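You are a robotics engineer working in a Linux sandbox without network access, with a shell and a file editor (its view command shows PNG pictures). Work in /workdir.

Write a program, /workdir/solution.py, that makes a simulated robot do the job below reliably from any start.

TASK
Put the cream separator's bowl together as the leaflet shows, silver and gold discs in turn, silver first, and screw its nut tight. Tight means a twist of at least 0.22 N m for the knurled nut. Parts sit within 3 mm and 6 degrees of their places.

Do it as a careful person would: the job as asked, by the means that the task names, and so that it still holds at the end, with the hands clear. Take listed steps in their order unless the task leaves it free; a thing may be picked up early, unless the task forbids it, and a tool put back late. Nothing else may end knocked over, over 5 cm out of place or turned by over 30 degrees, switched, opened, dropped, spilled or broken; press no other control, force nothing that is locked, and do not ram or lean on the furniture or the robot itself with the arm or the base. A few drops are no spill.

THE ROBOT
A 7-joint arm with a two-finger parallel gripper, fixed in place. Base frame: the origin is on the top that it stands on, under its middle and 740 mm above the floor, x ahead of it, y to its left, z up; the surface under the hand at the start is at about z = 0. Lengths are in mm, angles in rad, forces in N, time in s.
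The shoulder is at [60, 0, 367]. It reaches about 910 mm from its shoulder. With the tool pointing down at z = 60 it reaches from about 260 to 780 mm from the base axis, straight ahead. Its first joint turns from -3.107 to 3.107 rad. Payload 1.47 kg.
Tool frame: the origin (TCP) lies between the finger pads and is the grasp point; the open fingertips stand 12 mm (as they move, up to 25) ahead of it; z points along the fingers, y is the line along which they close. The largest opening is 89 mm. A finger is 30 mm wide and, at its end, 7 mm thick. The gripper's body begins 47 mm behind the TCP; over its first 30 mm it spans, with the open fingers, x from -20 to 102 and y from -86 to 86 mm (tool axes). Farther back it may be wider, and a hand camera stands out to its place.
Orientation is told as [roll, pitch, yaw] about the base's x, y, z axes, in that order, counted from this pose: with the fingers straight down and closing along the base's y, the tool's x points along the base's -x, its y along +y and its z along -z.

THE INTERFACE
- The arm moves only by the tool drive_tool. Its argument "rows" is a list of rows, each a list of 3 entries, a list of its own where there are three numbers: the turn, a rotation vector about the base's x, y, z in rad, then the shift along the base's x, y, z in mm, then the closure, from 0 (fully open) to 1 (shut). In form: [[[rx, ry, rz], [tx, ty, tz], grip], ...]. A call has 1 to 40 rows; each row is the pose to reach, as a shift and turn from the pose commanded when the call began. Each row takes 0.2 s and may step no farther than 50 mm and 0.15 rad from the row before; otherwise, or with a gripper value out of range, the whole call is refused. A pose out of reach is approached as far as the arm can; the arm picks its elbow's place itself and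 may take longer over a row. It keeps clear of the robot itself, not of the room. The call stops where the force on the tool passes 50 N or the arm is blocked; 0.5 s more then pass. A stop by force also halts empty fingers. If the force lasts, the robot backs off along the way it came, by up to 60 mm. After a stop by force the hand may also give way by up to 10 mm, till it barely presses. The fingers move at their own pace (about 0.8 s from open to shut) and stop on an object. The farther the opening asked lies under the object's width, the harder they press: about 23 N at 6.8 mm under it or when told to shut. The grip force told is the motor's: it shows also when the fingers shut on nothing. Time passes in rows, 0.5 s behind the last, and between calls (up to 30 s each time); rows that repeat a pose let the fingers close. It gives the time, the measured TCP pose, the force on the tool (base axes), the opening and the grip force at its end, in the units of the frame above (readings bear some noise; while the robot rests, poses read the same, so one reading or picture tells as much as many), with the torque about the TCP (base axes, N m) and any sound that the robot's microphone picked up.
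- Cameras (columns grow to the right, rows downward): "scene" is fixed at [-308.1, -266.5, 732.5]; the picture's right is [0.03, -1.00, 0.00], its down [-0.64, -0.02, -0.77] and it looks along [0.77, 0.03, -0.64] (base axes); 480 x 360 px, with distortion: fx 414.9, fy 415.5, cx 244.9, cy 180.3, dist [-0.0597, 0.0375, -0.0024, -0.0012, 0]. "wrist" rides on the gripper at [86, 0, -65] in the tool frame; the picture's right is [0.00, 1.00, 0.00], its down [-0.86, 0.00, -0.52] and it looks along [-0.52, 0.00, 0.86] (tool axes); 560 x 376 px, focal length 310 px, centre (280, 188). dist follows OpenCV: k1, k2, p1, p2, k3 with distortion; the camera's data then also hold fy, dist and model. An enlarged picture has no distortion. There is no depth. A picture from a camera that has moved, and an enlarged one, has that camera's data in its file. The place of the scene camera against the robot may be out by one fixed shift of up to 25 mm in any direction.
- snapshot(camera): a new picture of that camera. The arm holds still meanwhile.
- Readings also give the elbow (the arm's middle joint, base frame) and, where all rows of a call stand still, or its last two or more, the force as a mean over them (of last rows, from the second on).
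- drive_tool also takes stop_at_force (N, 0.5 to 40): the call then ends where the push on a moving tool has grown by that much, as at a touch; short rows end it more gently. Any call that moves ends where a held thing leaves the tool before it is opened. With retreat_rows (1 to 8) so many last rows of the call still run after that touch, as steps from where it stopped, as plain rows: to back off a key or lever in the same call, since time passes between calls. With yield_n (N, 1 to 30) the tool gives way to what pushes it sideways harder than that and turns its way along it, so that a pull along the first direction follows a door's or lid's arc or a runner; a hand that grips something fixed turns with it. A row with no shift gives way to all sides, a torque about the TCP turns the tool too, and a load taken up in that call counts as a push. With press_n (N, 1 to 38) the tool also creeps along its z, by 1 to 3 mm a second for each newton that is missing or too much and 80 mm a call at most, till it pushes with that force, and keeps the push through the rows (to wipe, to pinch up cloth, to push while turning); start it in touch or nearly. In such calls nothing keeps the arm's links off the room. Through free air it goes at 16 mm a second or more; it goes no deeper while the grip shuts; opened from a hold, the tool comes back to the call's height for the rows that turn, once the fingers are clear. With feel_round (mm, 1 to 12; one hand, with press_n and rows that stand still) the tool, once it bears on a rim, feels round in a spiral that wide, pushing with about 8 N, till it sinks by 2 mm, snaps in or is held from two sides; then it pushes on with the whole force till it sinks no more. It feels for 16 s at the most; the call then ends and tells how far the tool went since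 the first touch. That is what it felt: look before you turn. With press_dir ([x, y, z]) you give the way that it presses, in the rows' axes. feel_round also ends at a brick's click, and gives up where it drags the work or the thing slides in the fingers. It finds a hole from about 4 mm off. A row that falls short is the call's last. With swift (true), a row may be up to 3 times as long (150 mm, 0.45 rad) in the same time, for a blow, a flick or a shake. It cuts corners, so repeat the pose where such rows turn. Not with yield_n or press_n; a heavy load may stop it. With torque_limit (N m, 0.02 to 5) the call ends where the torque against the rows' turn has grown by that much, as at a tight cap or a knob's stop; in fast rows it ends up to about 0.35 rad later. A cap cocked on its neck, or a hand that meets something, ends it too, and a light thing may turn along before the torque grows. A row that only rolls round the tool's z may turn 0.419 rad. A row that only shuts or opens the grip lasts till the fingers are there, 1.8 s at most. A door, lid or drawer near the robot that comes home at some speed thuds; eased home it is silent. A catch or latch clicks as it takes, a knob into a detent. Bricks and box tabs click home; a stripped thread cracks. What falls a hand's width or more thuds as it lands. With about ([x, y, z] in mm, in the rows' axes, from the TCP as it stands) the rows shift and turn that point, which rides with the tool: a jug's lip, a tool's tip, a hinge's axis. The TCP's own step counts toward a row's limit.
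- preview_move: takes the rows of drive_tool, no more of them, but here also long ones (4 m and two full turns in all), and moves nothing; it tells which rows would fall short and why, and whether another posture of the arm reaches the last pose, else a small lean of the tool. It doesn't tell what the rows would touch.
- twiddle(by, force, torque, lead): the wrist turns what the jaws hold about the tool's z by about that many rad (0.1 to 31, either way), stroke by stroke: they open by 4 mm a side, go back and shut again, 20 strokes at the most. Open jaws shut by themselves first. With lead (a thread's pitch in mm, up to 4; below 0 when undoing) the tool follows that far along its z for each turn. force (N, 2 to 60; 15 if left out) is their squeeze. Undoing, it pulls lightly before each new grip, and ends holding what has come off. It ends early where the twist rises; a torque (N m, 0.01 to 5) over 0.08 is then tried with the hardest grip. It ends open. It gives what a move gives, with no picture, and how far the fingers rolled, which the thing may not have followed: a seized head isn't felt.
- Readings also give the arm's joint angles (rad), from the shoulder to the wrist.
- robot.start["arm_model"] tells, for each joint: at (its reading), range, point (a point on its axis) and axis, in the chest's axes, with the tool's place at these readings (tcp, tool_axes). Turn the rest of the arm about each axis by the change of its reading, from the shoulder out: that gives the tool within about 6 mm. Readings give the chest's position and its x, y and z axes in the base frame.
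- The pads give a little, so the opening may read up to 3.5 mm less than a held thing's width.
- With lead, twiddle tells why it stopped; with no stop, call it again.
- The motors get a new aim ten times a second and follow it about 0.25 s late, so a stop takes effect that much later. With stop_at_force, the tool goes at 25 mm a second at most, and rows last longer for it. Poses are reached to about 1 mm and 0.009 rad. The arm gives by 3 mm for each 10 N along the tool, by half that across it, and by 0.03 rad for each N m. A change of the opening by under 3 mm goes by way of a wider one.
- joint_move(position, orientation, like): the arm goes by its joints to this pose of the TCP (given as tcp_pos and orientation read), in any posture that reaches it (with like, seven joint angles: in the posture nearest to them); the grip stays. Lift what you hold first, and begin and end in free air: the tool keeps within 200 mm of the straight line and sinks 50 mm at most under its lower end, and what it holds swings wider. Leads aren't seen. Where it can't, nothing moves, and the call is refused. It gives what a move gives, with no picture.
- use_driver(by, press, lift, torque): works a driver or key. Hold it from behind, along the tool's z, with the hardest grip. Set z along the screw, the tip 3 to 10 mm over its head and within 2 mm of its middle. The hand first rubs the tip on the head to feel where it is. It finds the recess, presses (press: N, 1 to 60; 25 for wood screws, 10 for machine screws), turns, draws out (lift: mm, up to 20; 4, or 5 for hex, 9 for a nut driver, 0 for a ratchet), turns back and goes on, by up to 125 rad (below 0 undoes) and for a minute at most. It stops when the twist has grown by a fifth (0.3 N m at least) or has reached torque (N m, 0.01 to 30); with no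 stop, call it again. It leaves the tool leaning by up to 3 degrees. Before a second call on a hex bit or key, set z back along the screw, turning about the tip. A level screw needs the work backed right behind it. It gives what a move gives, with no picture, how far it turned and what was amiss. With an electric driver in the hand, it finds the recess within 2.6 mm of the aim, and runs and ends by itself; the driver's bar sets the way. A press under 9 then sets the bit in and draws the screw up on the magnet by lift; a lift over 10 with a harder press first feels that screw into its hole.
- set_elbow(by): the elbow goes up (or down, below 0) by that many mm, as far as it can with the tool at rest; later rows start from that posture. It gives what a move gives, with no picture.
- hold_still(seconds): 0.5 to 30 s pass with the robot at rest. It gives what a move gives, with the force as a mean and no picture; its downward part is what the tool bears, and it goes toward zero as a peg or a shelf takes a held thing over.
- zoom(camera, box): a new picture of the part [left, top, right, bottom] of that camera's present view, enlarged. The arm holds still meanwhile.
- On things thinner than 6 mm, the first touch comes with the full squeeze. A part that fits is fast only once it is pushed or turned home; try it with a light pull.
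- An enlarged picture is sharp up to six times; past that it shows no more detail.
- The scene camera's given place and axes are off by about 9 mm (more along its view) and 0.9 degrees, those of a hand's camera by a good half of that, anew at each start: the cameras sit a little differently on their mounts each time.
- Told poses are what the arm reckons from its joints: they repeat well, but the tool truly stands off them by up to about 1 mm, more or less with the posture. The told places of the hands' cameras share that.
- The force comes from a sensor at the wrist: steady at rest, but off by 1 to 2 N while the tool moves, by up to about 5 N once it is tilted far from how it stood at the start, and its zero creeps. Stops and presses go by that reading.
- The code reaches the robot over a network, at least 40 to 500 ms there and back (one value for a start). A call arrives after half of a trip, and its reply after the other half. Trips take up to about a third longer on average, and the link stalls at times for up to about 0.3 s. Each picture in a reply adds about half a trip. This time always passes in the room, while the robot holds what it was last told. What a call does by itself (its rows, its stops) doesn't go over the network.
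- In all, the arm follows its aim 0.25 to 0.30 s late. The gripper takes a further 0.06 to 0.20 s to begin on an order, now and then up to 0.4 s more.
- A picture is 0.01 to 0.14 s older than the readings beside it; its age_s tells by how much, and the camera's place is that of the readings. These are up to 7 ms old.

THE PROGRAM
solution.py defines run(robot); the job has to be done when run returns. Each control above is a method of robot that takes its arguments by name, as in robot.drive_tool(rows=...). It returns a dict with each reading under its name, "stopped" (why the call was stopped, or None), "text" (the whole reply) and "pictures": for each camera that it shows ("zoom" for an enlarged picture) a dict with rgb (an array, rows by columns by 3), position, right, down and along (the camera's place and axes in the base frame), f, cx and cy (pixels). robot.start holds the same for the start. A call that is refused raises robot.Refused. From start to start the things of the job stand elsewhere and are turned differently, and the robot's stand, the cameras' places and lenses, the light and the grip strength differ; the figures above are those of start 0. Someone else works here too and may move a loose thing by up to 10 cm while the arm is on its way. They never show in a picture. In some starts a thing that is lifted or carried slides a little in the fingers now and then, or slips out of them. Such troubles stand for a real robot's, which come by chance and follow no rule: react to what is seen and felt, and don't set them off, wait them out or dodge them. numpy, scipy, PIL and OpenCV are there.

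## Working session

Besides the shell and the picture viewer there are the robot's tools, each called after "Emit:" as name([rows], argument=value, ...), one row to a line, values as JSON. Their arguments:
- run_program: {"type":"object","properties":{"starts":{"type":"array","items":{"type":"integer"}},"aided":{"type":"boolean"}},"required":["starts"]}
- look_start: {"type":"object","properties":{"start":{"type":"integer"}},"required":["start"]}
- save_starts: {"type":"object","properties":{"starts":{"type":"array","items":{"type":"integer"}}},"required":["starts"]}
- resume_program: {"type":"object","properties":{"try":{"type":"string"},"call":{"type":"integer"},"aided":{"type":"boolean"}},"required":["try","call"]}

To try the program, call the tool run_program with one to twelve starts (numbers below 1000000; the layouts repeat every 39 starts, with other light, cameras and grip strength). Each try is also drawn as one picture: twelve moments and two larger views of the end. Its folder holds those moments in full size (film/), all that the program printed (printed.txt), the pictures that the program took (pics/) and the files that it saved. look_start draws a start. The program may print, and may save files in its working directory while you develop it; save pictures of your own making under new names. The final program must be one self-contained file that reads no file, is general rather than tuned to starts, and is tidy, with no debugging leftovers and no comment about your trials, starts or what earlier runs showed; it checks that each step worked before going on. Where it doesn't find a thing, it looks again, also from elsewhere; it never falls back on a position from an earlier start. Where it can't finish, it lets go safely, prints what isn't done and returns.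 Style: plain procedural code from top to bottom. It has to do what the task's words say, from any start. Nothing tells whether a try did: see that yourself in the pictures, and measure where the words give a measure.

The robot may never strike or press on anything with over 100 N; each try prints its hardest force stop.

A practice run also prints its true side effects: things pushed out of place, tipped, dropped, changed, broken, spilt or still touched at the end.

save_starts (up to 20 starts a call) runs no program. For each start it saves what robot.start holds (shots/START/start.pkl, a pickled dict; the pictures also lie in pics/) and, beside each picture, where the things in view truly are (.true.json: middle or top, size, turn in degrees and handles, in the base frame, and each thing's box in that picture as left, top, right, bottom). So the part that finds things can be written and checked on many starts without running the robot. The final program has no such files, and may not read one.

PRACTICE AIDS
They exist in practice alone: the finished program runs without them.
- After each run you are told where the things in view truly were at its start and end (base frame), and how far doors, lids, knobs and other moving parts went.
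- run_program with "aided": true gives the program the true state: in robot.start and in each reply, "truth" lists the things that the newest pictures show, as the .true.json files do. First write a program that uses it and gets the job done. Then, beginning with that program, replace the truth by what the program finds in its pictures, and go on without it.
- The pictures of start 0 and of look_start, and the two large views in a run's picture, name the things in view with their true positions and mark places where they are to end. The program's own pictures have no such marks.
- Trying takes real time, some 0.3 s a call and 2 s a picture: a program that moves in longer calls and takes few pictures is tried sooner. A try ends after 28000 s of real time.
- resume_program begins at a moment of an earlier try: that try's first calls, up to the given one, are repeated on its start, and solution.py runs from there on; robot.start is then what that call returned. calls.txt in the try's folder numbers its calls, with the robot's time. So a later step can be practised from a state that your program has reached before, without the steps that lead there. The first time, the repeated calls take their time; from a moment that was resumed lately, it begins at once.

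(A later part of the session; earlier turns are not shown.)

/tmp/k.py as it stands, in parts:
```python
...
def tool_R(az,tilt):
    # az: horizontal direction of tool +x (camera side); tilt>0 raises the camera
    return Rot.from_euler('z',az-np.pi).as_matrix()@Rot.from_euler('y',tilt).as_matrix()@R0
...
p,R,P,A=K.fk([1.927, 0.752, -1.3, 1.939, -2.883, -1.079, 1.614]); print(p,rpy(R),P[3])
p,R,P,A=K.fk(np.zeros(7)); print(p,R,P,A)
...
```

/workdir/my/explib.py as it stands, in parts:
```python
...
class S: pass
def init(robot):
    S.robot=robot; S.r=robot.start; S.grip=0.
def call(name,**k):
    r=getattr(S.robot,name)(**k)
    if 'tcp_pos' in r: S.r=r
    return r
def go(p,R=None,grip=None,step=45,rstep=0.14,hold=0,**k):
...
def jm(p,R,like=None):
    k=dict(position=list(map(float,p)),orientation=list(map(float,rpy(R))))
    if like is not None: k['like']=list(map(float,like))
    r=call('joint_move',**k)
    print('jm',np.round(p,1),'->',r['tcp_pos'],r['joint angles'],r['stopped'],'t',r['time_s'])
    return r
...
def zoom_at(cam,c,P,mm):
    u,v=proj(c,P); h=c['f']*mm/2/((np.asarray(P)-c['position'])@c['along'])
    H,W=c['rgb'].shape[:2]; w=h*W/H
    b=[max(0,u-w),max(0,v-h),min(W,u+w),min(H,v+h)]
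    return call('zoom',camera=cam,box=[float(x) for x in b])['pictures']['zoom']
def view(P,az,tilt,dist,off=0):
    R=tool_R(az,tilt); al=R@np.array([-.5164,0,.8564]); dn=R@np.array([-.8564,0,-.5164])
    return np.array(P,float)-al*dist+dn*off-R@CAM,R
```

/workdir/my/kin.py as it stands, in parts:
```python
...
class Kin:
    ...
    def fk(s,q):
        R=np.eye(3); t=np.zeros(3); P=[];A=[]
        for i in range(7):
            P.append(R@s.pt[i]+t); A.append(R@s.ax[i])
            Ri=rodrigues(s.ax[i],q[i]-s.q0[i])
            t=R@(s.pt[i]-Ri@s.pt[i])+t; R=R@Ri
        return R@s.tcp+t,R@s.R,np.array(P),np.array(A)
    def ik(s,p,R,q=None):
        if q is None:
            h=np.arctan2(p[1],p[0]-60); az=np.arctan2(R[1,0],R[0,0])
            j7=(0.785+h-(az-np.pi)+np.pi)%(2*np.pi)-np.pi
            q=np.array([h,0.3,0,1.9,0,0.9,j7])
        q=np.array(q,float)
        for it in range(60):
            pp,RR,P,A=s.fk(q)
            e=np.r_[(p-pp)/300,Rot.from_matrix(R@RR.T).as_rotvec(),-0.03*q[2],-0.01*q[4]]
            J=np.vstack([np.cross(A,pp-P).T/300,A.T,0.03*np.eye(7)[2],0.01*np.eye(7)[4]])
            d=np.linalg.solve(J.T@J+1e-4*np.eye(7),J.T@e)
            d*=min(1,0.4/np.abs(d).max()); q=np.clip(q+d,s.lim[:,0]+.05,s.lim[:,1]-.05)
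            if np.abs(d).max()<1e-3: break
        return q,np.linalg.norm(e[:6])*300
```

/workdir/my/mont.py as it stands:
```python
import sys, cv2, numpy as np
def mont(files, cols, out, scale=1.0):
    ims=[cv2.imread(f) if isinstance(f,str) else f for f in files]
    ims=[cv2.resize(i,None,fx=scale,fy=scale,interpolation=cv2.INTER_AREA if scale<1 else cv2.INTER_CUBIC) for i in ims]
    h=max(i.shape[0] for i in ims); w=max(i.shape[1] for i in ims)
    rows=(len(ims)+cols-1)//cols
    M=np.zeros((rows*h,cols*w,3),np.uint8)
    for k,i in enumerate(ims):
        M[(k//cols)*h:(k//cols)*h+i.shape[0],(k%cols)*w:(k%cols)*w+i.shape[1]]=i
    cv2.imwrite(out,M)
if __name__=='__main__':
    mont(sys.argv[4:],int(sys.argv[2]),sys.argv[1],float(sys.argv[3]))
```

```bash
cd /workdir && python3 - <<'EOF'
s=open('my/kin.py').read()
s=s.replace("j7=(0.785+h-(az-np.pi)+np.pi)%(2*np.pi)-np.pi","j7=(h-az+np.pi)%(2*np.pi)-np.pi")
s=s.replace("q=np.array([h,0.3,0,1.9,0,0.9,j7])","q=np.array([h,0.6,0,2.1,0,0.45-(R[0,2]*np.cos(h)+R[1,2]*np.sin(h)),j7])")
open('my/kin.py','w').write(s)
EOF
cat my/explib.py my/kin.py > /tmp/k.py && cat >> /tmp/k.py <<'EOF'
s=pickle.load(open('/workdir/shots/2/start.pkl','rb'))
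K=Kin(s)
np.set_printoptions(precision=2,suppress=True,linewidth=200)
for r in (150,200,300,400,500,600,700,780,830):
  for az,t in ((0,.6),(0.8,.6),(np.pi/2,.6),(2.3,.6),(2.8,.6),(0,0)):
    q,e=K.ik(np.array([60.+r,0,40]),tool_R(az,t)); print(r,round(az,1),t,q,round(e,1),K.fk(q)[2][3],K.fk(q)[2][4])
EOF
python3 /tmp/k.py
```

```text
150 0 0.6 [ 1.14  1.77 -0.11  3.11  0.44 -1.61  1.3 ] 162.8 [180.88 248.95 257.77] [ 42.95 -73.41 238.89]
150 0.8 0.6 [-1.66  0.77  0.11  3.11 -0.74 -0.5  -1.77] 63.7 [  43.43 -240.78  541.71] [ 68.65 -69.79 236.06]
150 1.6 0.6 [-0.49  0.28  0.04  2.95  1.24  0.56 -3.  ] 83.7 [177.15 -60.08 634.18] [220.87 -77.31 286.2 ]
150 2.3 0.6 [-0.32  0.31  0.05  2.86  0.56  0.58 -3.  ] 40.8 [192.17 -42.06 630.58] [261.02 -57.14 286.58]
150 2.8 0.6 [-0.15  0.32  0.02  2.81  0.21  0.61 -3.  ] 36.3 [201.52 -19.49 628.33] [281.75 -26.78 286.56]
150 0 0 [ 0.    0.21  0.    3.11 -0.   -0.33  0.  ] 106.3 [171.49   0.05 643.16] [188.51   0.03 292.44]
200 0 0.6 [ 0.    1.35 -0.    3.07  0.   -1.61  0.  ] 107.0 [357.42   0.83 380.67] [ 51.78  -0.18 207.81]
200 0.8 0.6 [-1.19  0.79  0.08  3.09 -0.85 -0.7  -1.27] 0.1 [ 155.57 -225.64  536.47] [ 97.86 -62.61 230.87]
200 1.6 0.6 [-0.41  0.31  0.04  2.84  1.21  0.59 -3.  ] 43.1 [189.69 -53.52 629.74] [260.61 -76.65 286.61]
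200 2.3 0.6 [-0.28  0.36  0.04  2.71  0.53  0.65 -3.  ] 16.2 [207.26 -40.95 622.63] [306.51 -61.44 286.43]
200 2.8 0.6 [-0.13  0.39  0.02  2.65  0.19  0.7  -3.  ] 26.4 [217.88 -19.26 618.8 ] [330.98 -29.15 286.52]
200 0 0 [ 0.    0.25  0.    3.11 -0.   -0.22  0.  ] 2.0 [183.79   0.02 637.87] [185.02  -0.02 286.73]
300 0 0.6 [ 0.    0.88 -0.    2.96  0.   -1.3   0.  ] 0.0 [319.95   0.25 512.24] [157.94  -0.   200.71]
300 0.8 0.6 [-0.73  0.71  0.05  2.83 -0.97 -0.71 -0.64] 0.1 [ 234.45 -151.71  554.86] [ 195.29 -104.41  209.13]
300 1.6 0.6 [-0.32  0.42  0.05  2.58  1.1   0.63 -2.9 ] 0.1 [219.67 -50.37 613.33] [341.9  -78.43 285.35]
300 2.3 0.6 [-0.24  0.5   0.03  2.39  0.46  0.8  -2.92] 0.0 [242.67 -41.99 598.46] [399.58 -69.39 285.52]
300 2.8 0.6 [-0.1   0.54  0.02  2.3   0.17  0.89 -3.  ] 10.1 [255.47 -19.68 590.83] [429.84 -33.13 286.34]
300 0 0 [0.   0.32 0.   2.81 0.   0.01 0.  ] 0.1 [202.79  -0.01 628.35] [283.98   0.02 286.73]
400 0 0.6 [ 0.    0.73 -0.    2.74  0.   -0.93  0.  ] 0.0 [295.01   0.11 549.89] [257.94   0.03 200.71]
400 0.8 0.6 [-0.53  0.74  0.03  2.48 -1.19 -0.6  -0.15] 0.2 [ 264.04 -118.86  548.56] [ 311.63 -136.61  201.12]
400 1.6 0.6 [-0.28  0.56  0.06  2.28  0.95  0.69 -2.67] 0.1 [253.87 -53.25 586.74] [425.49 -83.44 281.89]
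400 2.3 0.6 [-0.21  0.68  0.03  2.02  0.41  0.97 -2.8 ] 0.0 [281.35 -44.3  561.27] [494.46 -76.74 284.09]
400 2.8 0.6 [-0.09  0.74  0.01  1.89  0.16  1.09 -2.99] 0.0 [295.63 -20.41 547.96] [529.   -36.59 286.08]
400 0 0 [0.   0.46 0.   2.47 0.   0.21 0.  ] 0.1 [237.73  -0.01 605.96] [383.98   0.04 286.73]
500 0 0.6 [ 0.    0.75 -0.    2.44  0.   -0.65  0.  ] 0.0 [297.52   0.06 546.61] [357.94   0.05 200.71]
500 0.8 0.6 [-0.97  0.93  0.65  2.29 -0.66 -0.13 -0.71] 0.4 [ 234.31 -195.9   508.37] [394.02 -98.95 211.06]
500 1.6 0.6 [-0.26  0.74  0.07  1.93  0.81  0.79 -2.45] 0.0 [290.13 -57.37 547.14] [511.67 -90.9  276.78]
500 2.3 0.6 [-0.18  0.92  0.03  1.56  0.37  1.18 -2.69] 0.0 [320.52 -46.22 503.67] [590.39 -84.04 282.22]
500 2.8 0.6 [-0.08  1.01  0.01  1.36  0.15  1.35 -2.94] 0.1 [335.34 -21.23 478.4 ] [628.28 -40.17 285.72]
500 0 0 [0.   0.64 0.   2.09 0.   0.41 0.  ] 0.0 [277.31  -0.02 570.61] [483.98   0.04 286.73]
600 0 0.6 [ 0.    0.85 -0.    2.09  0.   -0.4   0.  ] 0.2 [314.69   0.05 521.3 ] [457.94   0.06 200.71]
600 0.8 0.6 [-0.15  0.82  0.1   1.83  1.33  0.39 -2.12] 0.1 [307.37 -32.55 529.59] [539.7  -31.23 266.3 ]
600 1.6 0.6 [-0.23  0.98  0.07  1.47  0.68  0.93 -2.24] 0.0 [326.4  -59.59 486.04] [ 600.48 -100.29  270.34]
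600 2.3 0.6 [-0.16  1.35  0.04  0.74  0.34  1.53 -2.54] 0.0 [353.83 -46.03 381.41] [686.3  -93.87 279.07]
600 2.8 0.6 [-0.07  1.46  0.02  0.5   0.14  1.76 -2.88] 32.1 [356.36 -20.54 347.1 ] [701.8  -43.78 288.57]
600 0 0 [0.   0.87 0.   1.63 0.   0.64 0.  ] 0.0 [317.9   -0.03 515.86] [583.98   0.04 286.73]
700 0 0.6 [ 0.    1.03 -0.    1.66  0.   -0.14  0.  ] 0.0 [337.78   0.04 474.25] [557.94   0.05 200.71]
700 0.8 0.6 [-0.16  1.06  0.12  1.41  0.91  0.46 -1.7 ] 0.1 [338.32 -38.   465.85] [614.79 -41.43 249.4 ]
700 1.6 0.6 [-0.19  1.59  0.06  0.34  0.54  1.37 -1.92] 0.0 [346.92 -53.28 307.91] [ 688.47 -117.91  258.28]
700 2.3 0.6 [-0.15  1.46  0.05  0.5   0.29  1.64 -2.48] 95.4 [354.1  -42.13 347.35] [697.13 -89.44 289.15]
700 2.8 0.6 [-0.07  1.44  0.02  0.5   0.12  1.77 -2.87] 130.3 [356.74 -19.18 352.09] [703.24 -40.65 299.4 ]
700 0 0 [0.   1.25 0.   0.9  0.   0.99 0.  ] 0.0 [354.78  -0.04 408.9 ] [683.98   0.04 286.73]
780 0 0.6 [ 0.    1.25 -0.    1.17 -0.    0.12  0.  ] 0.0 [354.84  -0.02 408.44] [637.94   0.01 200.71]
780 0.8 0.6 [-0.13  1.4   0.09  0.78  0.63  0.68 -1.37] 0.0 [355.95 -32.69 366.17] [680.76 -57.11 235.01]
780 1.6 0.6 [-0.18  1.49  0.08  0.5   0.48  1.29 -1.9 ] 85.7 [352.04 -50.56 338.52] [ 691.87 -106.57  270.11]
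780 2.3 0.6 [-0.14  1.45  0.06  0.5   0.26  1.64 -2.45] 174.1 [354.64 -39.81 350.96] [698.76 -84.14 296.98]
780 2.8 0.6 [-0.07  1.43  0.03  0.5   0.1   1.77 -2.86] 209.0 [356.95 -18.13 355.25] [704.07 -38.28 306.24]
780 0 0 [ 0.    1.45  0.    0.5  -0.    1.19  0.  ] 66.2 [357.21  -0.06 349.54] [703.91  -0.01 293.86]
830 0 0.6 [ 0.    1.64 -0.    0.41 -0.    0.48  0.  ] 1.2 [348.41  -0.05 293.18] [687.2    0.02 200.88]
830 0.8 0.6 [-0.11  1.54  0.07  0.5   0.52  0.79 -1.22] 43.8 [353.08 -28.47 322.95] [692.07 -58.6  236.49]
830 1.6 0.6 [-0.18  1.48  0.08  0.5   0.44  1.29 -1.87] 135.1 [352.63 -48.53 341.13] [ 693.47 -101.94  275.76]
830 2.3 0.6 [-0.14  1.44  0.06  0.5   0.24  1.64 -2.44] 223.2 [354.93 -38.37 352.92] [699.63 -80.91 301.24]
830 2.8 0.6 [-0.06  1.43  0.03  0.5   0.1   1.78 -2.85] 258.1 [357.05 -17.46 356.91] [704.49 -36.77 309.85]
830 0 0 [-0.    1.44  0.    0.5  -0.    1.19  0.  ] 115.4 [357.34  -0.08 351.83] [704.45  -0.04 298.82]
```

```bash
cd /workdir && cat my/explib.py my/kin.py > solution.py && cat >> solution.py <<'EOF'
def run(robot):
    init(robot); K=Kin(robot.start)
    B=np.array([400,84,60.])
    def jk(p,R):
        q,e=K.ik(np.array(p,float),R); print('ik',np.round(q,2),round(e,1))
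        if e>2: return False
        try: jm(p,R,q)
        except robot.Refused as ex:
            print('refused',ex); return False
        return True
    def shot(P,az,tilt,dist,off,things):
        p,R=view(P,az,tilt,dist,off)
        if not jk(p,R): return
        r=call('snapshot',camera='wrist'); c=r['pictures']['wrist']
        for Q,mm in things: zoom_at('wrist',c,Q,mm)
    shot(B,1.2,0.54,260,20,[(B,110)])
    shot(B,-1.4,0.54,260,-20,[(B,110)])
    shot(B,0.0,0.0,260,20,[(B,130)])
    shot(B+[0,0,10],2.2,-0.7,270,30,[(B+[0,0,10],150),([486,39,41],100),([341,-3,31],80),(B+[0,0,60],50),(B+[0,0,-25],70)])
    go(np.array(S.r['tcp_pos'])+[0,0,150])
    shot([455,272,32],2.4,-0.65,250,30,[([455,272,28],60)])
    go(np.array(S.r['tcp_pos'])+[0,0,150])
    sc=robot.start['pictures']['scene']
    P=sc['position']+sc['along']*480
    z=-sc['right']; y=sc['along']; R=np.array([np.cross(y,z),y,z]).T
    for R in (R,R@Rot.from_euler('z',np.pi/2).as_matrix()):
      if jk(P+z*70,R):
        zoom_at('scene',sc,P,220)
        go(S.r['tcp_pos'],grip=1-60/89,hold=4)
        zoom_at('scene',sc,P,220)
        zoom_at('scene',sc,P+z*50,110)
        go(S.r['tcp_pos'],grip=0,hold=4)
    jk([350,-150,150],tool_R(0,0))
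    for w in (89,75,60,45,34,20,8,0):
        go([450,-200,45],grip=1-w/89,hold=3)
        go([450,-200,0],step=2,stop_at_force=4)
        r=call('hold_still',seconds=0.5); print(w,r['tcp_pos'],r['ft_force'],r['grip_width'])
    print(S.r['text'])
EOF
sed -i 's/\[450,-200,/[300,-150,/g' solution.py
```

```text
(no output)
```

Emit:
run_program(starts=[2])

```text
start 2: the program ran to its end; ended at 97 s after 58 calls; force stops 0; side effects: none; picture: runs/005_start2/film.png
truly, at the start (base frame, mm): silver disc middle [601.0, 336.0, 32.0], turned -124.0 degrees; gold disc middle [556.0, 421.0, 32.0], turned -124.0 degrees; silver disc middle [505.0, 346.0, 32.0], turned -124.0 degrees; gold disc middle [696.0, 326.0, 32.0], turned -124.0 degrees; silver disc middle [595.0, 177.0, 32.0], turned -124.0 degrees; gold disc middle [651.0, 410.0, 32.0], turned -124.0 degrees; silver disc middle [455.0, 272.0, 32.0], turned -124.0 degrees; gold disc middle [550.0, 261.0, 32.0], turned -124.0 degrees; silver disc middle [500.0, 187.0, 32.0], turned -124.0 degrees; gold disc middle [646.0, 251.0, 32.0], turned -124.0 degrees; sealing ring middle [551.0, -58.0, 14.0], turned -144.0 degrees; distributor middle [341.0, -3.0, 31.0], turned 10.0 degrees; necked disc middle [392.0, -235.0, 17.0], turned 80.0 degrees; bowl hood middle [486.0, 39.0, 41.0], turned -149.0 degrees; knurled nut middle [683.0, 89.0, 7.0], turned -144.0 degrees; ring rest middle [551.0, -58.0, 6.0], turned -144.0 degrees
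truly, at the end (base frame, mm): silver disc middle [601.0, 336.0, 32.0], turned -124.0 degrees; gold disc middle [556.0, 421.0, 32.0], turned -124.0 degrees; silver disc middle [505.0, 346.0, 32.0], turned -124.0 degrees; gold disc middle [696.0, 326.0, 32.0], turned -124.0 degrees; silver disc middle [595.0, 177.0, 32.0], turned -124.0 degrees; gold disc middle [651.0, 410.0, 32.0], turned -124.0 degrees; silver disc middle [455.0, 272.0, 32.0], turned -124.0 degrees; gold disc middle [550.0, 261.0, 32.0], turned -124.0 degrees; silver disc middle [500.0, 187.0, 32.0], turned -124.0 degrees; gold disc middle [646.0, 251.0, 32.0], turned -124.0 degrees; sealing ring middle [551.0, -58.0, 14.0], turned -144.0 degrees; distributor middle [341.0, -3.0, 31.0], turned 10.0 degrees; necked disc middle [392.0, -235.0, 17.0], turned 80.0 degrees; bowl hood middle [486.0, 39.0, 41.0], turned -149.0 degrees; knurled nut middle [683.0, 89.0, 7.0], turned -144.0 degrees; ring rest middle [551.0, -58.0, 6.0], turned -144.0 degrees
far along as the tool got t 64.6
60 [300.1, -150.5, 20.4] [0.5, 0.0, 0.6] 60.0
go [ 300 -150   45] -> [299.1, -149.6, 44.6] F [0.4, -0.1, 0.0] M [0.03, 0.07, 0.0] w 44.8 0.1 None t 67.4
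go [ 300 -150    0] -> [300.6, -150.1, 22.9] F [0.5, -0.1, 0.2] M [0.01, 0.07, 0.0] w 44.8 0.0 stopped in row 13: the force on the tool changed by as much as was asked; the commanded pose now lies on the row's line, as far along as the tool got t 70.8
45 [300.3, -149.9, 22.8] [0.5, -0.1, 0.5] 44.8
go [ 300 -150   45] -> [299.8, -149.4, 44.2] F [0.4, 0.0, 0.0] M [0.0, 0.06, 0.0] w 34.0 0.2 None t 73.6
go [ 300 -150    0] -> [300.4, -150.3, 23.8] F [0.3, -0.2, 0.4] M [0.02, 0.07, 0.0] w 34.0 0.0 stopped in row 13: the force on the tool changed by as much as was asked; the commanded pose now lies on the row's line, as far along as the tool got t 76.9
34 [300.4, -150.2, 23.8] [0.6, -0.3, 0.4] 34.0
go [ 300 -150   45] -> [299.6, -149.7, 44.7] F [0.2, -0.1, 0.0] M [0.02, 0.03, -0.01] w 20.0 0.0 None t 79.7
go [ 300 -150    0] -> [300.2, -150.4, 24.4] F [0.4, -0.1, 1.1] M [0.0, 0.06, 0.0] w 20.0 0.1 stopped in row 13: the force on the tool changed by as much as was asked; the commanded pose now lies on the row's line, as far along as the tool got t 83.0
20 [299.9, -150.3, 24.4] [0.5, -0.1, 0.4] 20.0
go [ 300 -150   45] -> [299.6, -149.9, 44.8] F [0.4, -0.2, -0.2] M [0.03, 0.04, -0.01] w 8.0 0.0 None t 85.8
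go [ 300 -150    0] -> [300.4, -150.4, 24.2] F [0.4, -0.1, 0.7] M [0.0, 0.07, 0.0] w 8.0 0.0 stopped in row 13: the force on the tool changed by as much as was asked; the commanded pose now lies on the row's line, as far along as the tool got t 89.0
8 [300.1, -150.2, 24.2] [0.5, -0.2, 0.4] 8.0
go [ 300 -150   45] -> [300.0, -149.3, 44.9] F [0.4, -0.2, 0.0] M [0.03, 0.05, -0.01] w 0.0 18.7 None t 91.8
go [ 300 -150    0] -> [300.6, -150.2, 23.6] F [0.3, -0.3, 1.4] M [0.01, 0.06, 0.0] w 0.0 18.3 stopped in row 13: the force on the tool changed by as much as was asked; the commanded pose now lies on the row's line, as far along as the tool got t 95.2
0 [300.3, -150.0, 23.6] [0.4, -0.1, 0.5] 0.0
time_s: 96.4
tcp_pos: [300.3, -150.0, 23.6]
orientation: [-0.002, 0.0, -3.138]
ft_force: [0.4, -0.1, 0.5]
mean force: [0.46, -0.18, 0.55]
moment: [0.0, 0.04, 0.01]
grip_width: 0.0
grasp_force: 18.8
joint angles: [-0.564, 0.389, 0.012, 2.838, 0.031, -0.084, -0.588]
elbow: [195.0, -85.2, 617.9]
chest position: [-0.0, -0.2, 367.1]
chest axes: [[1.0, 0.0, 0.0], [0.0, 1.0, 0.0], [0.0, 0.0, 1.0]]
```

```bash
cd /workdir && cut -c1-170 runs/005_start2/printed.txt | head -48; ls runs/005_start2/pics/*.png | xargs -n1 basename | tr '\n' ' ';  python3 my/mont.py my/m1.png 4 0.85 $(ls runs/005_start2/pics/*.png | tail -n +3)
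```

```text
ik [-0.14 -0.38 -0.04  2.82  0.8   0.76 -1.98] 0.0
jm [378.4  28.4 220.1] -> [378.4, 28.5, 220.1] [-0.129, -0.38, -0.056, 2.82, 0.794, 0.759, -1.988] None t 2.9
ik [ 0.57 -0.06  0.    2.47 -0.58  1.04  2.35] 0.0
jm [396.7 103.4 220. ] -> [396.6, 103.6, 219.4] [0.36, -0.061, 0.215, 2.473, -0.569, 1.035, 2.344] None t 9.5
ik [ 0.22 -0.15 -0.    2.51  0.    0.78  0.22] 0.0
jm [431.1  84.  228. ] -> [431.0, 83.9, 228.0] [0.218, -0.148, 0.003, 2.515, 0.002, 0.773, 0.223] None t 13.5
ik [ 1.03 -0.01  0.    2.56 -0.75  1.05 -0.63] 0.0
jm [318.6 195.8 191.1] -> [318.4, 195.5, 191.5] [0.902, -0.014, 0.129, 2.566, -0.752, 1.054, -0.637] None t 16.1
go [318.4 195.5 341.5] -> [317.7, 195.7, 341.0] F [-0.3, -0.6, 0.7] M [0.14, -0.04, 0.0] w 88.8 0.0 None t 19.6
ik [ 1.12  0.41 -0.03  2.1  -0.76  0.98 -0.76] 0.0
jm [371.3 348.6 152.5] -> [370.9, 348.8, 152.0] [1.094, 0.415, -0.003, 2.098, -0.775, 0.984, -0.75] None t 21.4
go [370.9 348.8 302. ] -> [371.2, 347.8, 302.6] F [0.2, -0.3, -0.1] M [0.02, 0.0, -0.06] w 88.8 0.1 None t 23.7
ik [ 1.11  0.53  0.04  1.63  1.27 -1.19  0.08] 0.1
jm [524.8 427.1 512. ] -> [524.5, 427.6, 511.4] [1.101, 0.527, 0.058, 1.637, 1.271, -1.192, 0.082] None t 27.6
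go [524.5 427.6 511.4] -> [524.7, 426.9, 511.7] F [-0.5, -0.3, 1.6] M [0.0, 0.15, -0.1] w 60.0 0.0 None t 30.1
go [524.7 426.9 511.7] -> [524.7, 426.9, 511.6] F [-0.4, -0.2, 1.6] M [0.0, 0.15, -0.12] w 88.8 0.0 None t 33.0
ik [ 1.11  0.53  0.04  1.63  1.27 -1.19  1.65] 0.1
jm [524.8 427.1 512. ] -> [524.8, 427.1, 511.7] [1.075, 0.536, 0.094, 1.625, 1.26, -1.213, 1.641] None t 35.7
go [524.8 427.1 511.7] -> [524.8, 427.0, 511.7] F [-0.5, -0.4, 1.6] M [0.0, 0.15, -0.07] w 60.0 0.0 None t 38.3
go [524.8 427.  511.7] -> [524.8, 427.0, 511.7] F [-0.5, -0.3, 1.6] M [0.0, 0.15, -0.08] w 88.8 0.0 None t 41.2
ik [-0.48 -0.1  -0.    2.76  0.    0.48 -0.48] 0.0
jm [ 350 -150  150] -> [349.5, -150.5, 149.8] [-0.473, -0.101, -0.007, 2.761, 0.0, 0.482, -0.483] None t 44.8
go [ 300 -150   45] -> [300.9, -149.5, 45.3] F [0.4, -0.2, 0.0] M [0.04, 0.06, 0.01] w 88.8 0.0 None t 46.8
go [ 300 -150    0] -> [299.6, -150.1, 11.5] F [0.5, -0.5, 0.9] M [0.04, 0.06, 0.01] w 88.8 0.6 stopped in row 19: the force on the tool changed by as much as was asked; 
89 [299.5, -149.9, 11.5] [0.5, -0.4, 0.8] 88.8
go [ 300 -150   45] -> [300.2, -150.3, 45.2] F [0.4, -0.1, 0.1] M [0.01, 0.06, -0.01] w 74.8 0.1 None t 54.1
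go [ 300 -150    0] -> [300.5, -150.0, 16.6] F [0.6, -0.4, 0.8] M [0.04, 0.04, -0.01] w 74.8 0.3 stopped in row 17: the force on the tool changed by as much as was asked;
75 [300.3, -149.9, 16.6] [0.6, -0.2, 0.7] 74.8
go [ 300 -150   45] -> [300.2, -149.7, 45.2] F [0.3, -0.1, -0.1] M [0.01, 0.04, 0.0] w 60.0 0.0 None t 60.9
go [ 300 -150    0] -> [300.3, -150.5, 20.4] F [0.5, 0.2, 0.9] M [-0.03, 0.06, 0.01] w 60.0 0.2 stopped in row 15: the force on the tool changed by as much as was asked; 
60 [300.1, -150.5, 20.4] [0.5, 0.0, 0.6] 60.0
go [ 300 -150   45] -> [299.1, -149.6, 44.6] F [0.4, -0.1, 0.0] M [0.03, 0.07, 0.0] w 44.8 0.1 None t 67.4
go [ 300 -150    0] -> [300.6, -150.1, 22.9] F [0.5, -0.1, 0.2] M [0.01, 0.07, 0.0] w 44.8 0.0 stopped in row 13: the force on the tool changed by as much as was asked; t
45 [300.3, -149.9, 22.8] [0.5, -0.1, 0.5] 44.8
go [ 300 -150   45] -> [299.8, -149.4, 44.2] F [0.4, 0.0, 0.0] M [0.0, 0.06, 0.0] w 34.0 0.2 None t 73.6
go [ 300 -150    0] -> [300.4, -150.3, 23.8] F [0.3, -0.2, 0.4] M [0.02, 0.07, 0.0] w 34.0 0.0 stopped in row 13: the force on the tool changed by as much as was asked; t
34 [300.4, -150.2, 23.8] [0.6, -0.3, 0.4] 34.0
go [ 300 -150   45] -> [299.6, -149.7, 44.7] F [0.2, -0.1, 0.0] M [0.02, 0.03, -0.01] w 20.0 0.0 None t 79.7
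go [ 300 -150    0] -> [300.2, -150.4, 24.4] F [0.4, -0.1, 1.1] M [0.0, 0.06, 0.0] w 20.0 0.1 stopped in row 13: the force on the tool changed by as much as was asked; th
20 [299.9, -150.3, 24.4] [0.5, -0.1, 0.4] 20.0
go [ 300 -150   45] -> [299.6, -149.9, 44.8] F [0.4, -0.2, -0.2] M [0.03, 0.04, -0.01] w 8.0 0.0 None t 85.8
go [ 300 -150    0] -> [300.4, -150.4, 24.2] F [0.4, -0.1, 0.7] M [0.0, 0.07, 0.0] w 8.0 0.0 stopped in row 13: the force on the tool changed by as much as was asked; the
8 [300.1, -150.2, 24.2] [0.5, -0.2, 0.4] 8.0
go [ 300 -150   45] -> [300.0, -149.3, 44.9] F [0.4, -0.2, 0.0] M [0.03, 0.05, -0.01] w 0.0 18.7 None t 91.8
go [ 300 -150    0] -> [300.6, -150.2, 23.6] F [0.3, -0.3, 1.4] M [0.01, 0.06, 0.0] w 0.0 18.3 stopped in row 13: the force on the tool changed by as much as was asked; t
0 [300.3, -150.0, 23.6] [0.4, -0.1, 0.5] 0.0
time_s: 96.4
tcp_pos: [300.3, -150.0, 23.6]
000_scene.png 000_wrist.png 002_wrist.png 003_zoom.png 006_wrist.png 007_zoom.png 009_wrist.png 010_zoom.png 013_wrist.png 014_zoom.png 015_zoom.png 016_zoom.png 017_zoom.png 018_zoom.png 022_wrist.png 023_zoom.png 027_zoom.png 029_zoom.png 030_zoom.png 034_zoom.png 037_zoom.png 038_zoom.png 
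```

View /workdir/my/m1.png

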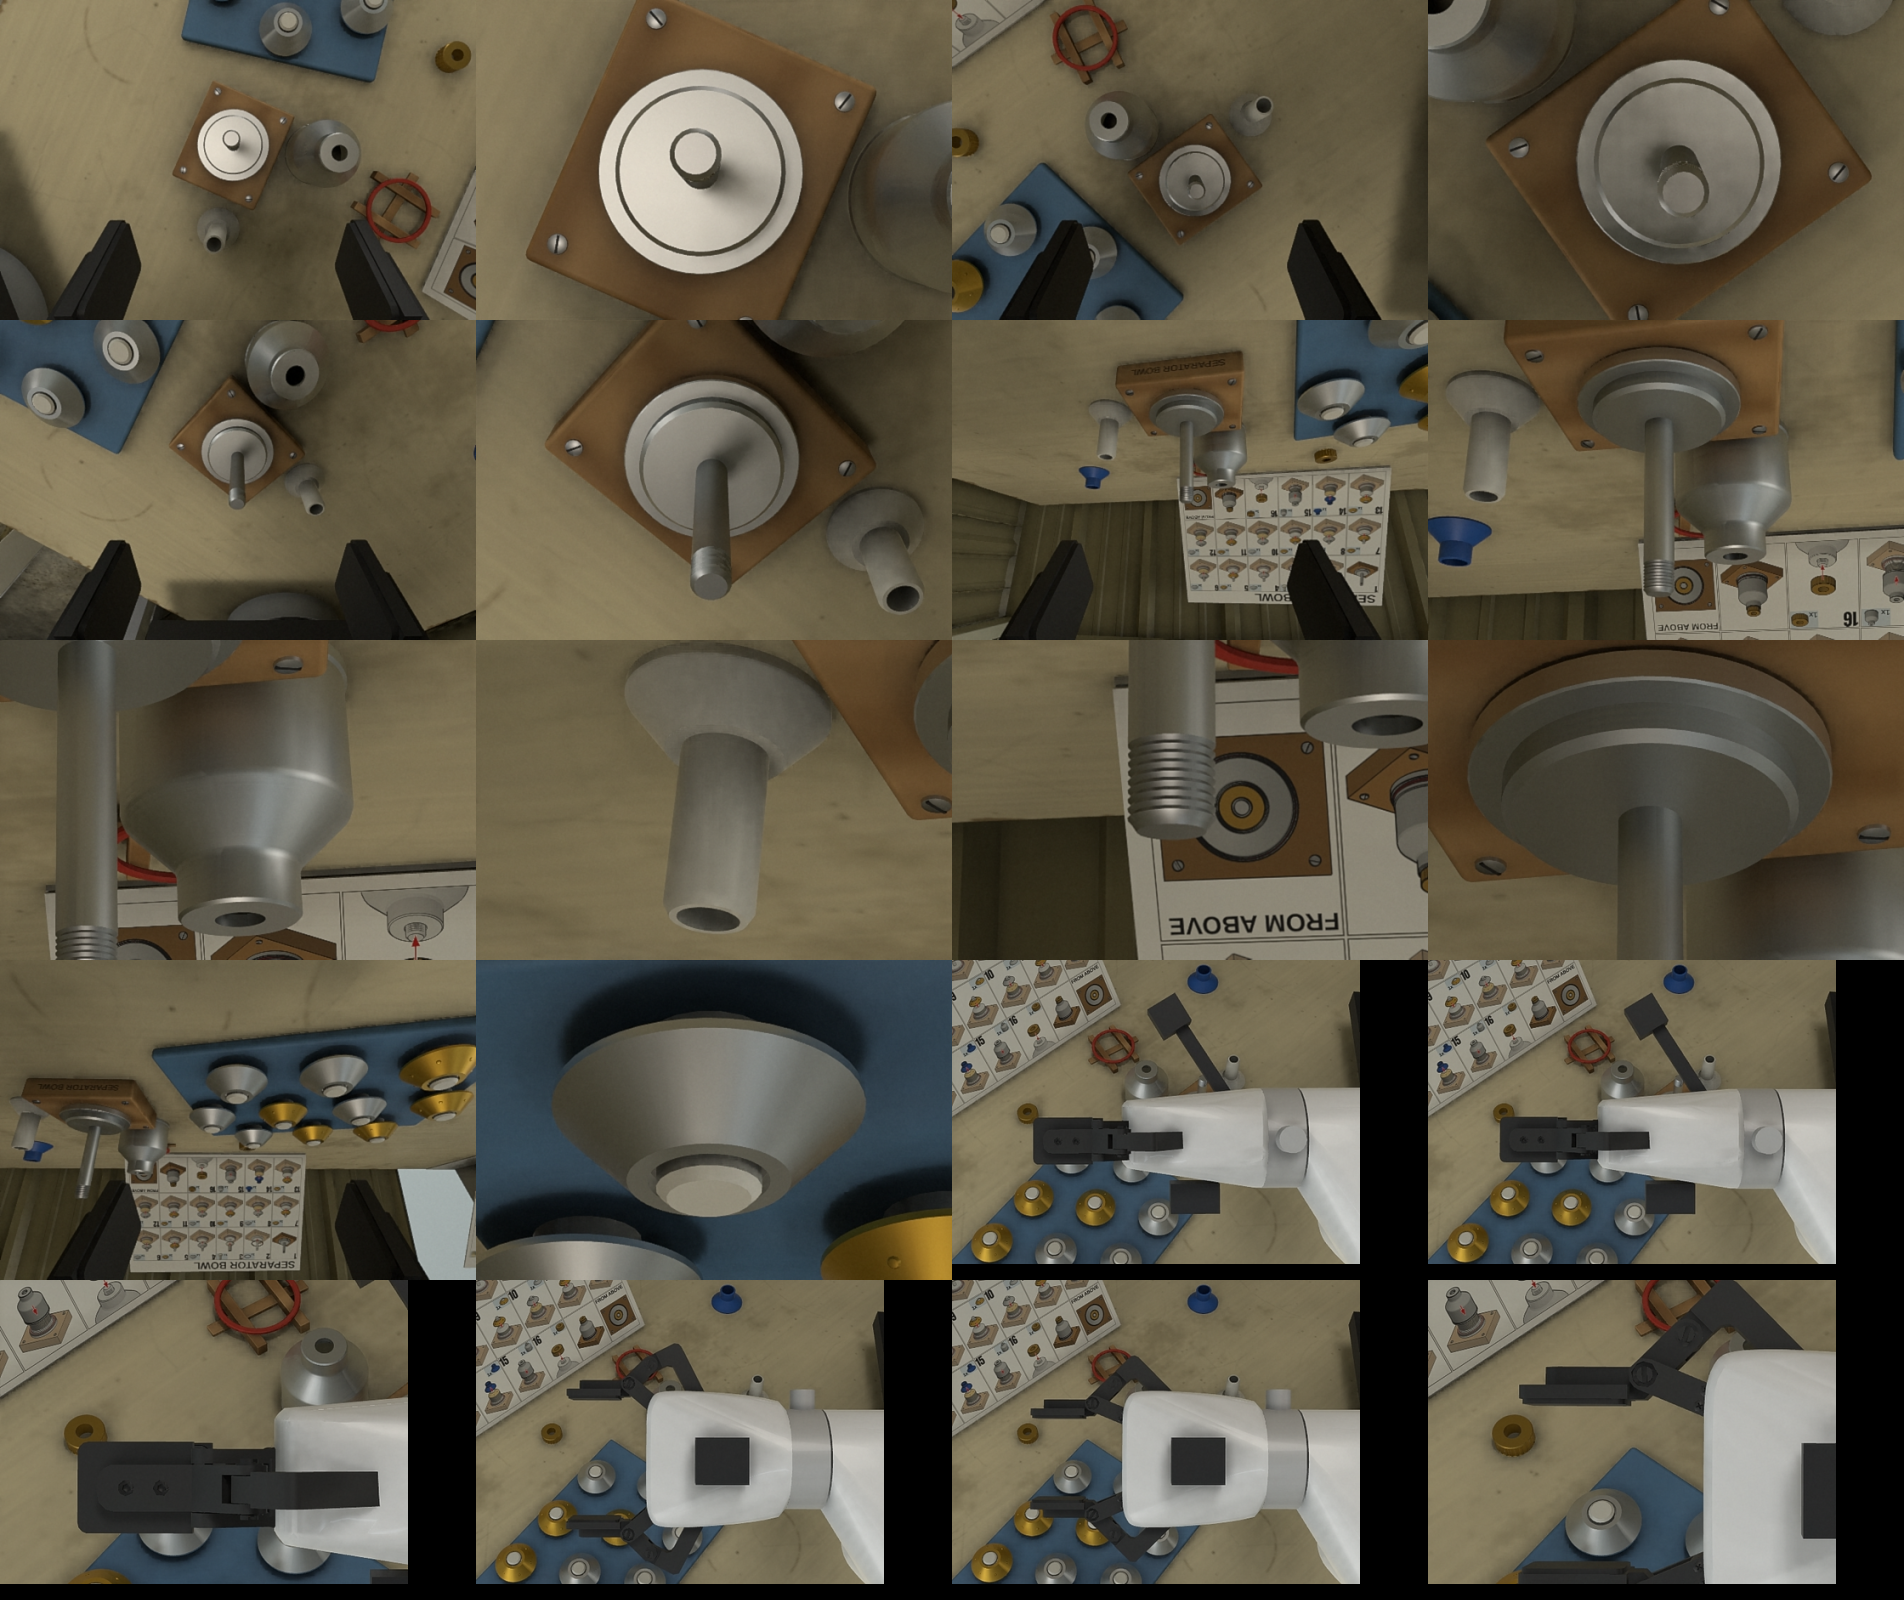

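```bash
cd /workdir && cat > my/cam.py <<'EOF'
import json,cv2,numpy as np
def load(f):
    c=json.load(open(f.replace('.png','.json')))
    for k in('position','right','down','along','dist'):
        if k in c: c[k]=np.array(c[k],float)
    c['rgb']=cv2.imread(f)[:,:,::-1].copy(); return c
def proj(c,P):
    d=np.asarray(P,float)-c['position']
    x=d@c['right']/(d@c['along']); y=d@c['down']/(d@c['along'])
    return np.stack([c['f']*x+c['cx'],c.get('fy',c['f'])*y+c['cy']],-1)
EOF
python3 - <<'EOF'
import sys; sys.path.insert(0,'/workdir/my')
from cam import *; from mont import mont
ims=[]
for n in ('029','037'):
    c=load(f'/workdir/runs/005_start2/pics/{n}_zoom.png'); im=cv2.resize(c['rgb'][:,:,::-1],None,fx=2,fy=2,interpolation=cv2.INTER_CUBIC)
    im=np.clip((im/255.)**0.6*255,0,255).astype(np.uint8)
    s=c['f']*2/480
    for k in range(0,im.shape[1],int(1)): pass
    for i in range(-15,16):
        x=int(480+i*20*s); y=int(358+i*20*s)
        cv2.line(im,(x,0),(x,720),(0,255,255),1); cv2.line(im,(0,y),(960,y),(0,255,255),1)
    ims.append(im); print(s)
mont(ims,2,'/workdir/my/m1.png')
EOF
```

```text
3.2325
3.2325
```

View /workdir/my/m1.png

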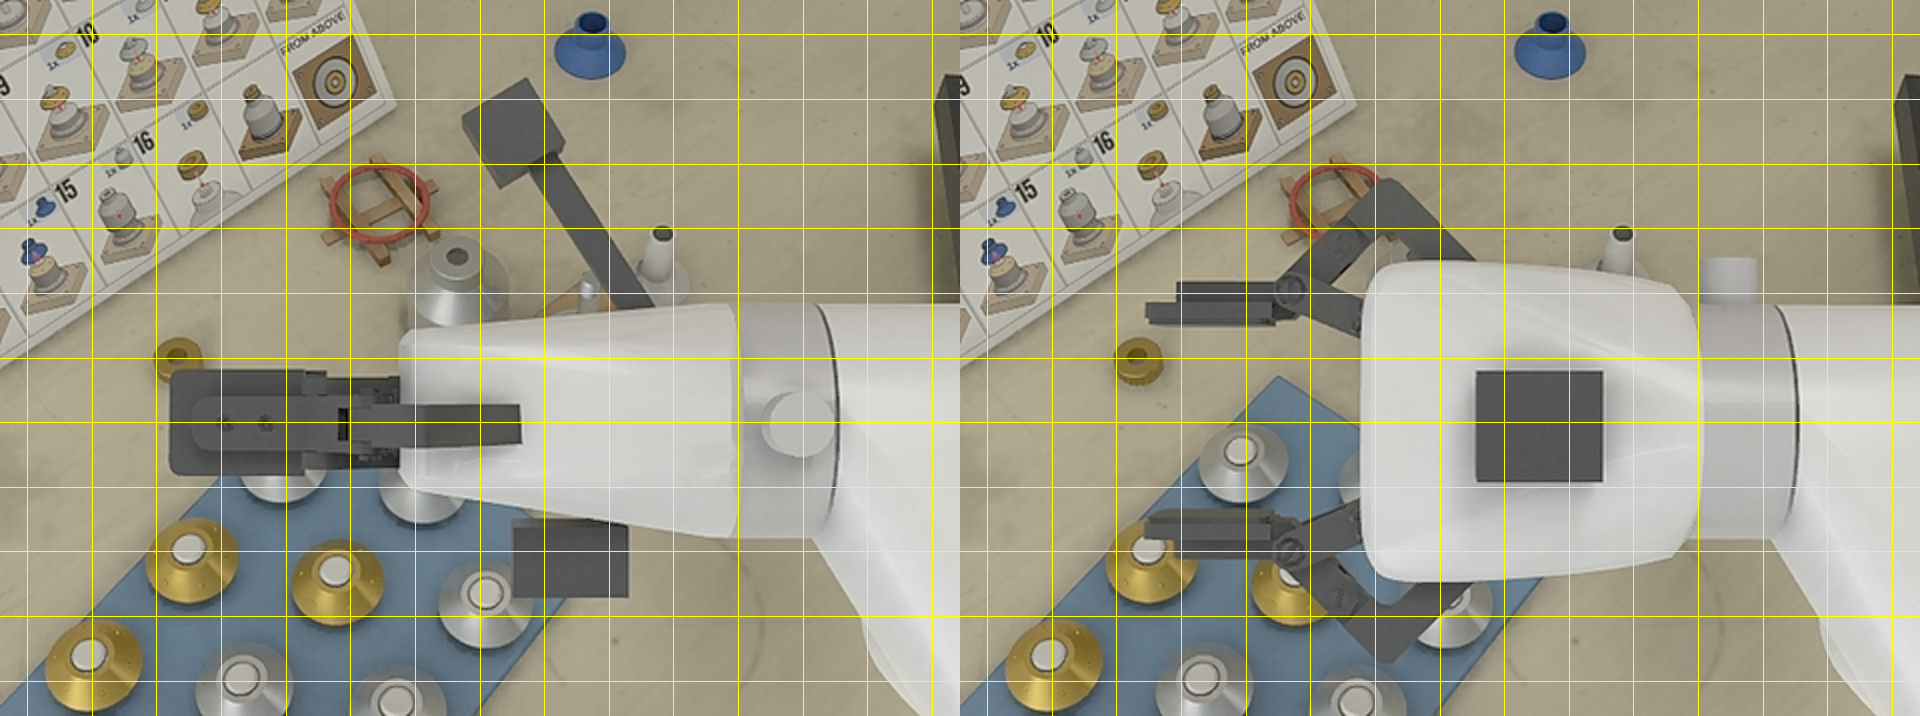

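```bash
cd /workdir && cat > my/geo.py <<'EOF'
import sys; sys.path.insert(0,'/workdir/my')
from cam import *; from mont import mont
from scipy.spatial.transform import Rotation as Rot
from scipy.optimize import least_squares
from scipy.ndimage import map_coordinates
def corrected(c,cal):
    A=np.array([c['right'],c['down'],c['along']]); A=Rot.from_matrix(A).as_matrix()
    d=dict(c); d['position']=c['position']+cal[:3]@A
    B=Rot.from_rotvec(cal[3:6]).as_matrix().T@A
    d['right'],d['down'],d['along']=B
    if len(cal)>6: d['f']=c['f']*(1+cal[6])
    return d
def circ(xy,r,z,a): return np.c_[xy[0]+r*np.cos(a),xy[1]+r*np.sin(a),np.full(len(a),z)]
def edges(c,P,P2,w):
    uv=proj(c,P); t=proj(c,P2)-uv; n=np.c_[t[:,1],-t[:,0]]; n/=np.linalg.norm(n,axis=1)[:,None]
    s=np.arange(-w,w+.01,.5); X=uv[:,None]+s[None,:,None]*n[:,None]
    im=cv2.GaussianBlur(c['rgb'].astype(np.float32),(0,0),1.0)
    pr=cv2.remap(im,X[...,0].astype(np.float32),X[...,1].astype(np.float32),cv2.INTER_LINEAR,borderMode=cv2.BORDER_REPLICATE)
    g=np.linalg.norm(pr[:,2:]-pr[:,:-2],axis=2); k=g.argmax(1); 
    H,W=im.shape[:2]; ok=(k>0)&(k<g.shape[1]-1)&(g.max(1)>4)&(uv[:,0]>3)&(uv[:,0]<W-4)&(uv[:,1]>3)&(uv[:,1]<H-4)
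    k=np.clip(k,1,g.shape[1]-2); i=np.arange(len(k)); a,b,d=g[i,k-1],g[i,k],g[i,k+1]
    off=s[k+1]+0.25*(a-d)/np.minimum(a-2*b+d,-1e-6)
    return uv+off[:,None]*n,n,ok
def draw(c,xy,prof,sc=2,full=True):
    im=cv2.resize(c['rgb'][:,:,::-1],None,fx=sc,fy=sc,interpolation=cv2.INTER_CUBIC)
    im=np.clip((im/255.)**0.75*255,0,255).astype(np.uint8)
    for r,z in prof:
        for u,v in proj(c,circ(xy,r,z,np.linspace(0,2*np.pi,int(20+r*1.5),endpoint=False))):
            cv2.circle(im,(int(((u+.5)*sc-.5)*16),int(((v+.5)*sc-.5)*16)),20,(0,0,255),-1,cv2.LINE_AA,4)
    return im
def L(run,n):
    import glob; return load(glob.glob(f'/workdir/runs/{run:03d}_*/pics/{n:03d}_*.png')[0])
EOF
cat > /tmp/a.py <<'EOF'
from geo import *
V=[L(5,3),L(5,7),L(5,10),L(5,14),L(4,3),L(4,24)]
ims=[draw(c,(400,84),[(40,29),(32,36),(5.5,130)],1) for c in V]
mont(ims,3,'/workdir/my/m1.png')
print(V[0]['cx'],V[0]['cy'],V[0]['f'],V[0]['rgb'].shape)
EOF
cd my && python3 /tmp/a.py 2>&1 || PYTHONPATH=/workdir/my python3 /tmp/a.py
```

```text
Traceback (most recent call last):
  File "/tmp/a.py", line 1, in <module>
    from geo import *
ModuleNotFoundError: No module named 'geo'Traceback (most recent call last):
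  File "/tmp/a.py", line 1, in <module>
    from geo import *
  File "/workdir/my/geo.py", line 2, in <module>
    from cam import *; from mont import mont
    ^^^^^^^^^^^^^^^^^
  File "/workdir/my/cam.py", line 1, in <module>
    import json,cv2,numpy as np
ModuleNotFoundError: No module named 'cv2'
```

View /workdir/my/m1.png

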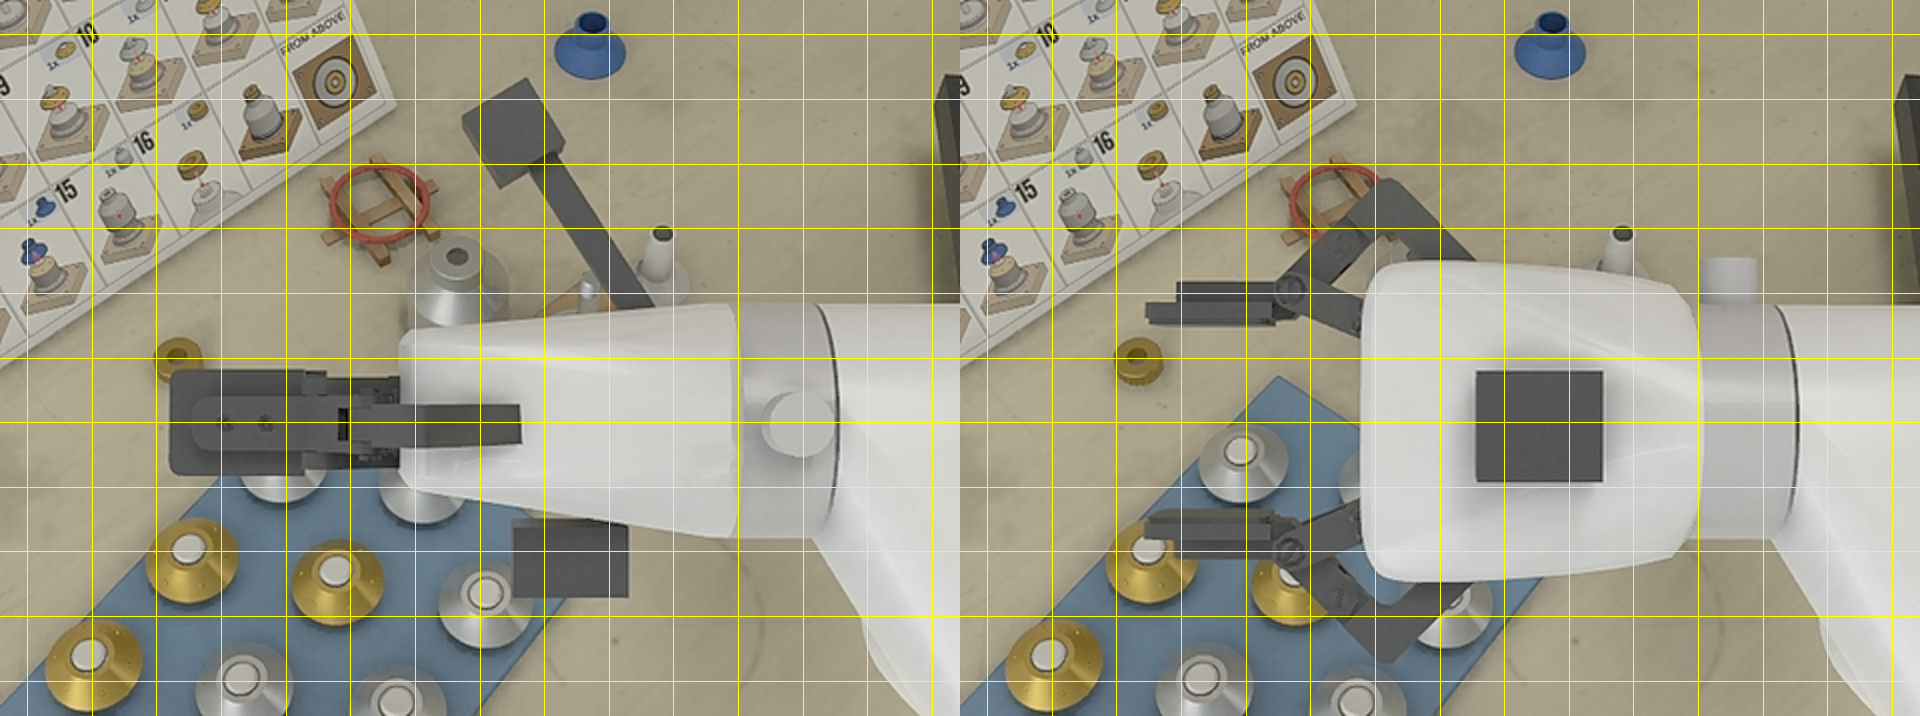

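```bash
cd /workdir/my && cp /tmp/a.py a.py && python3 a.py
```

```text
280.7 252.1 888.6 (376, 560, 3)
```

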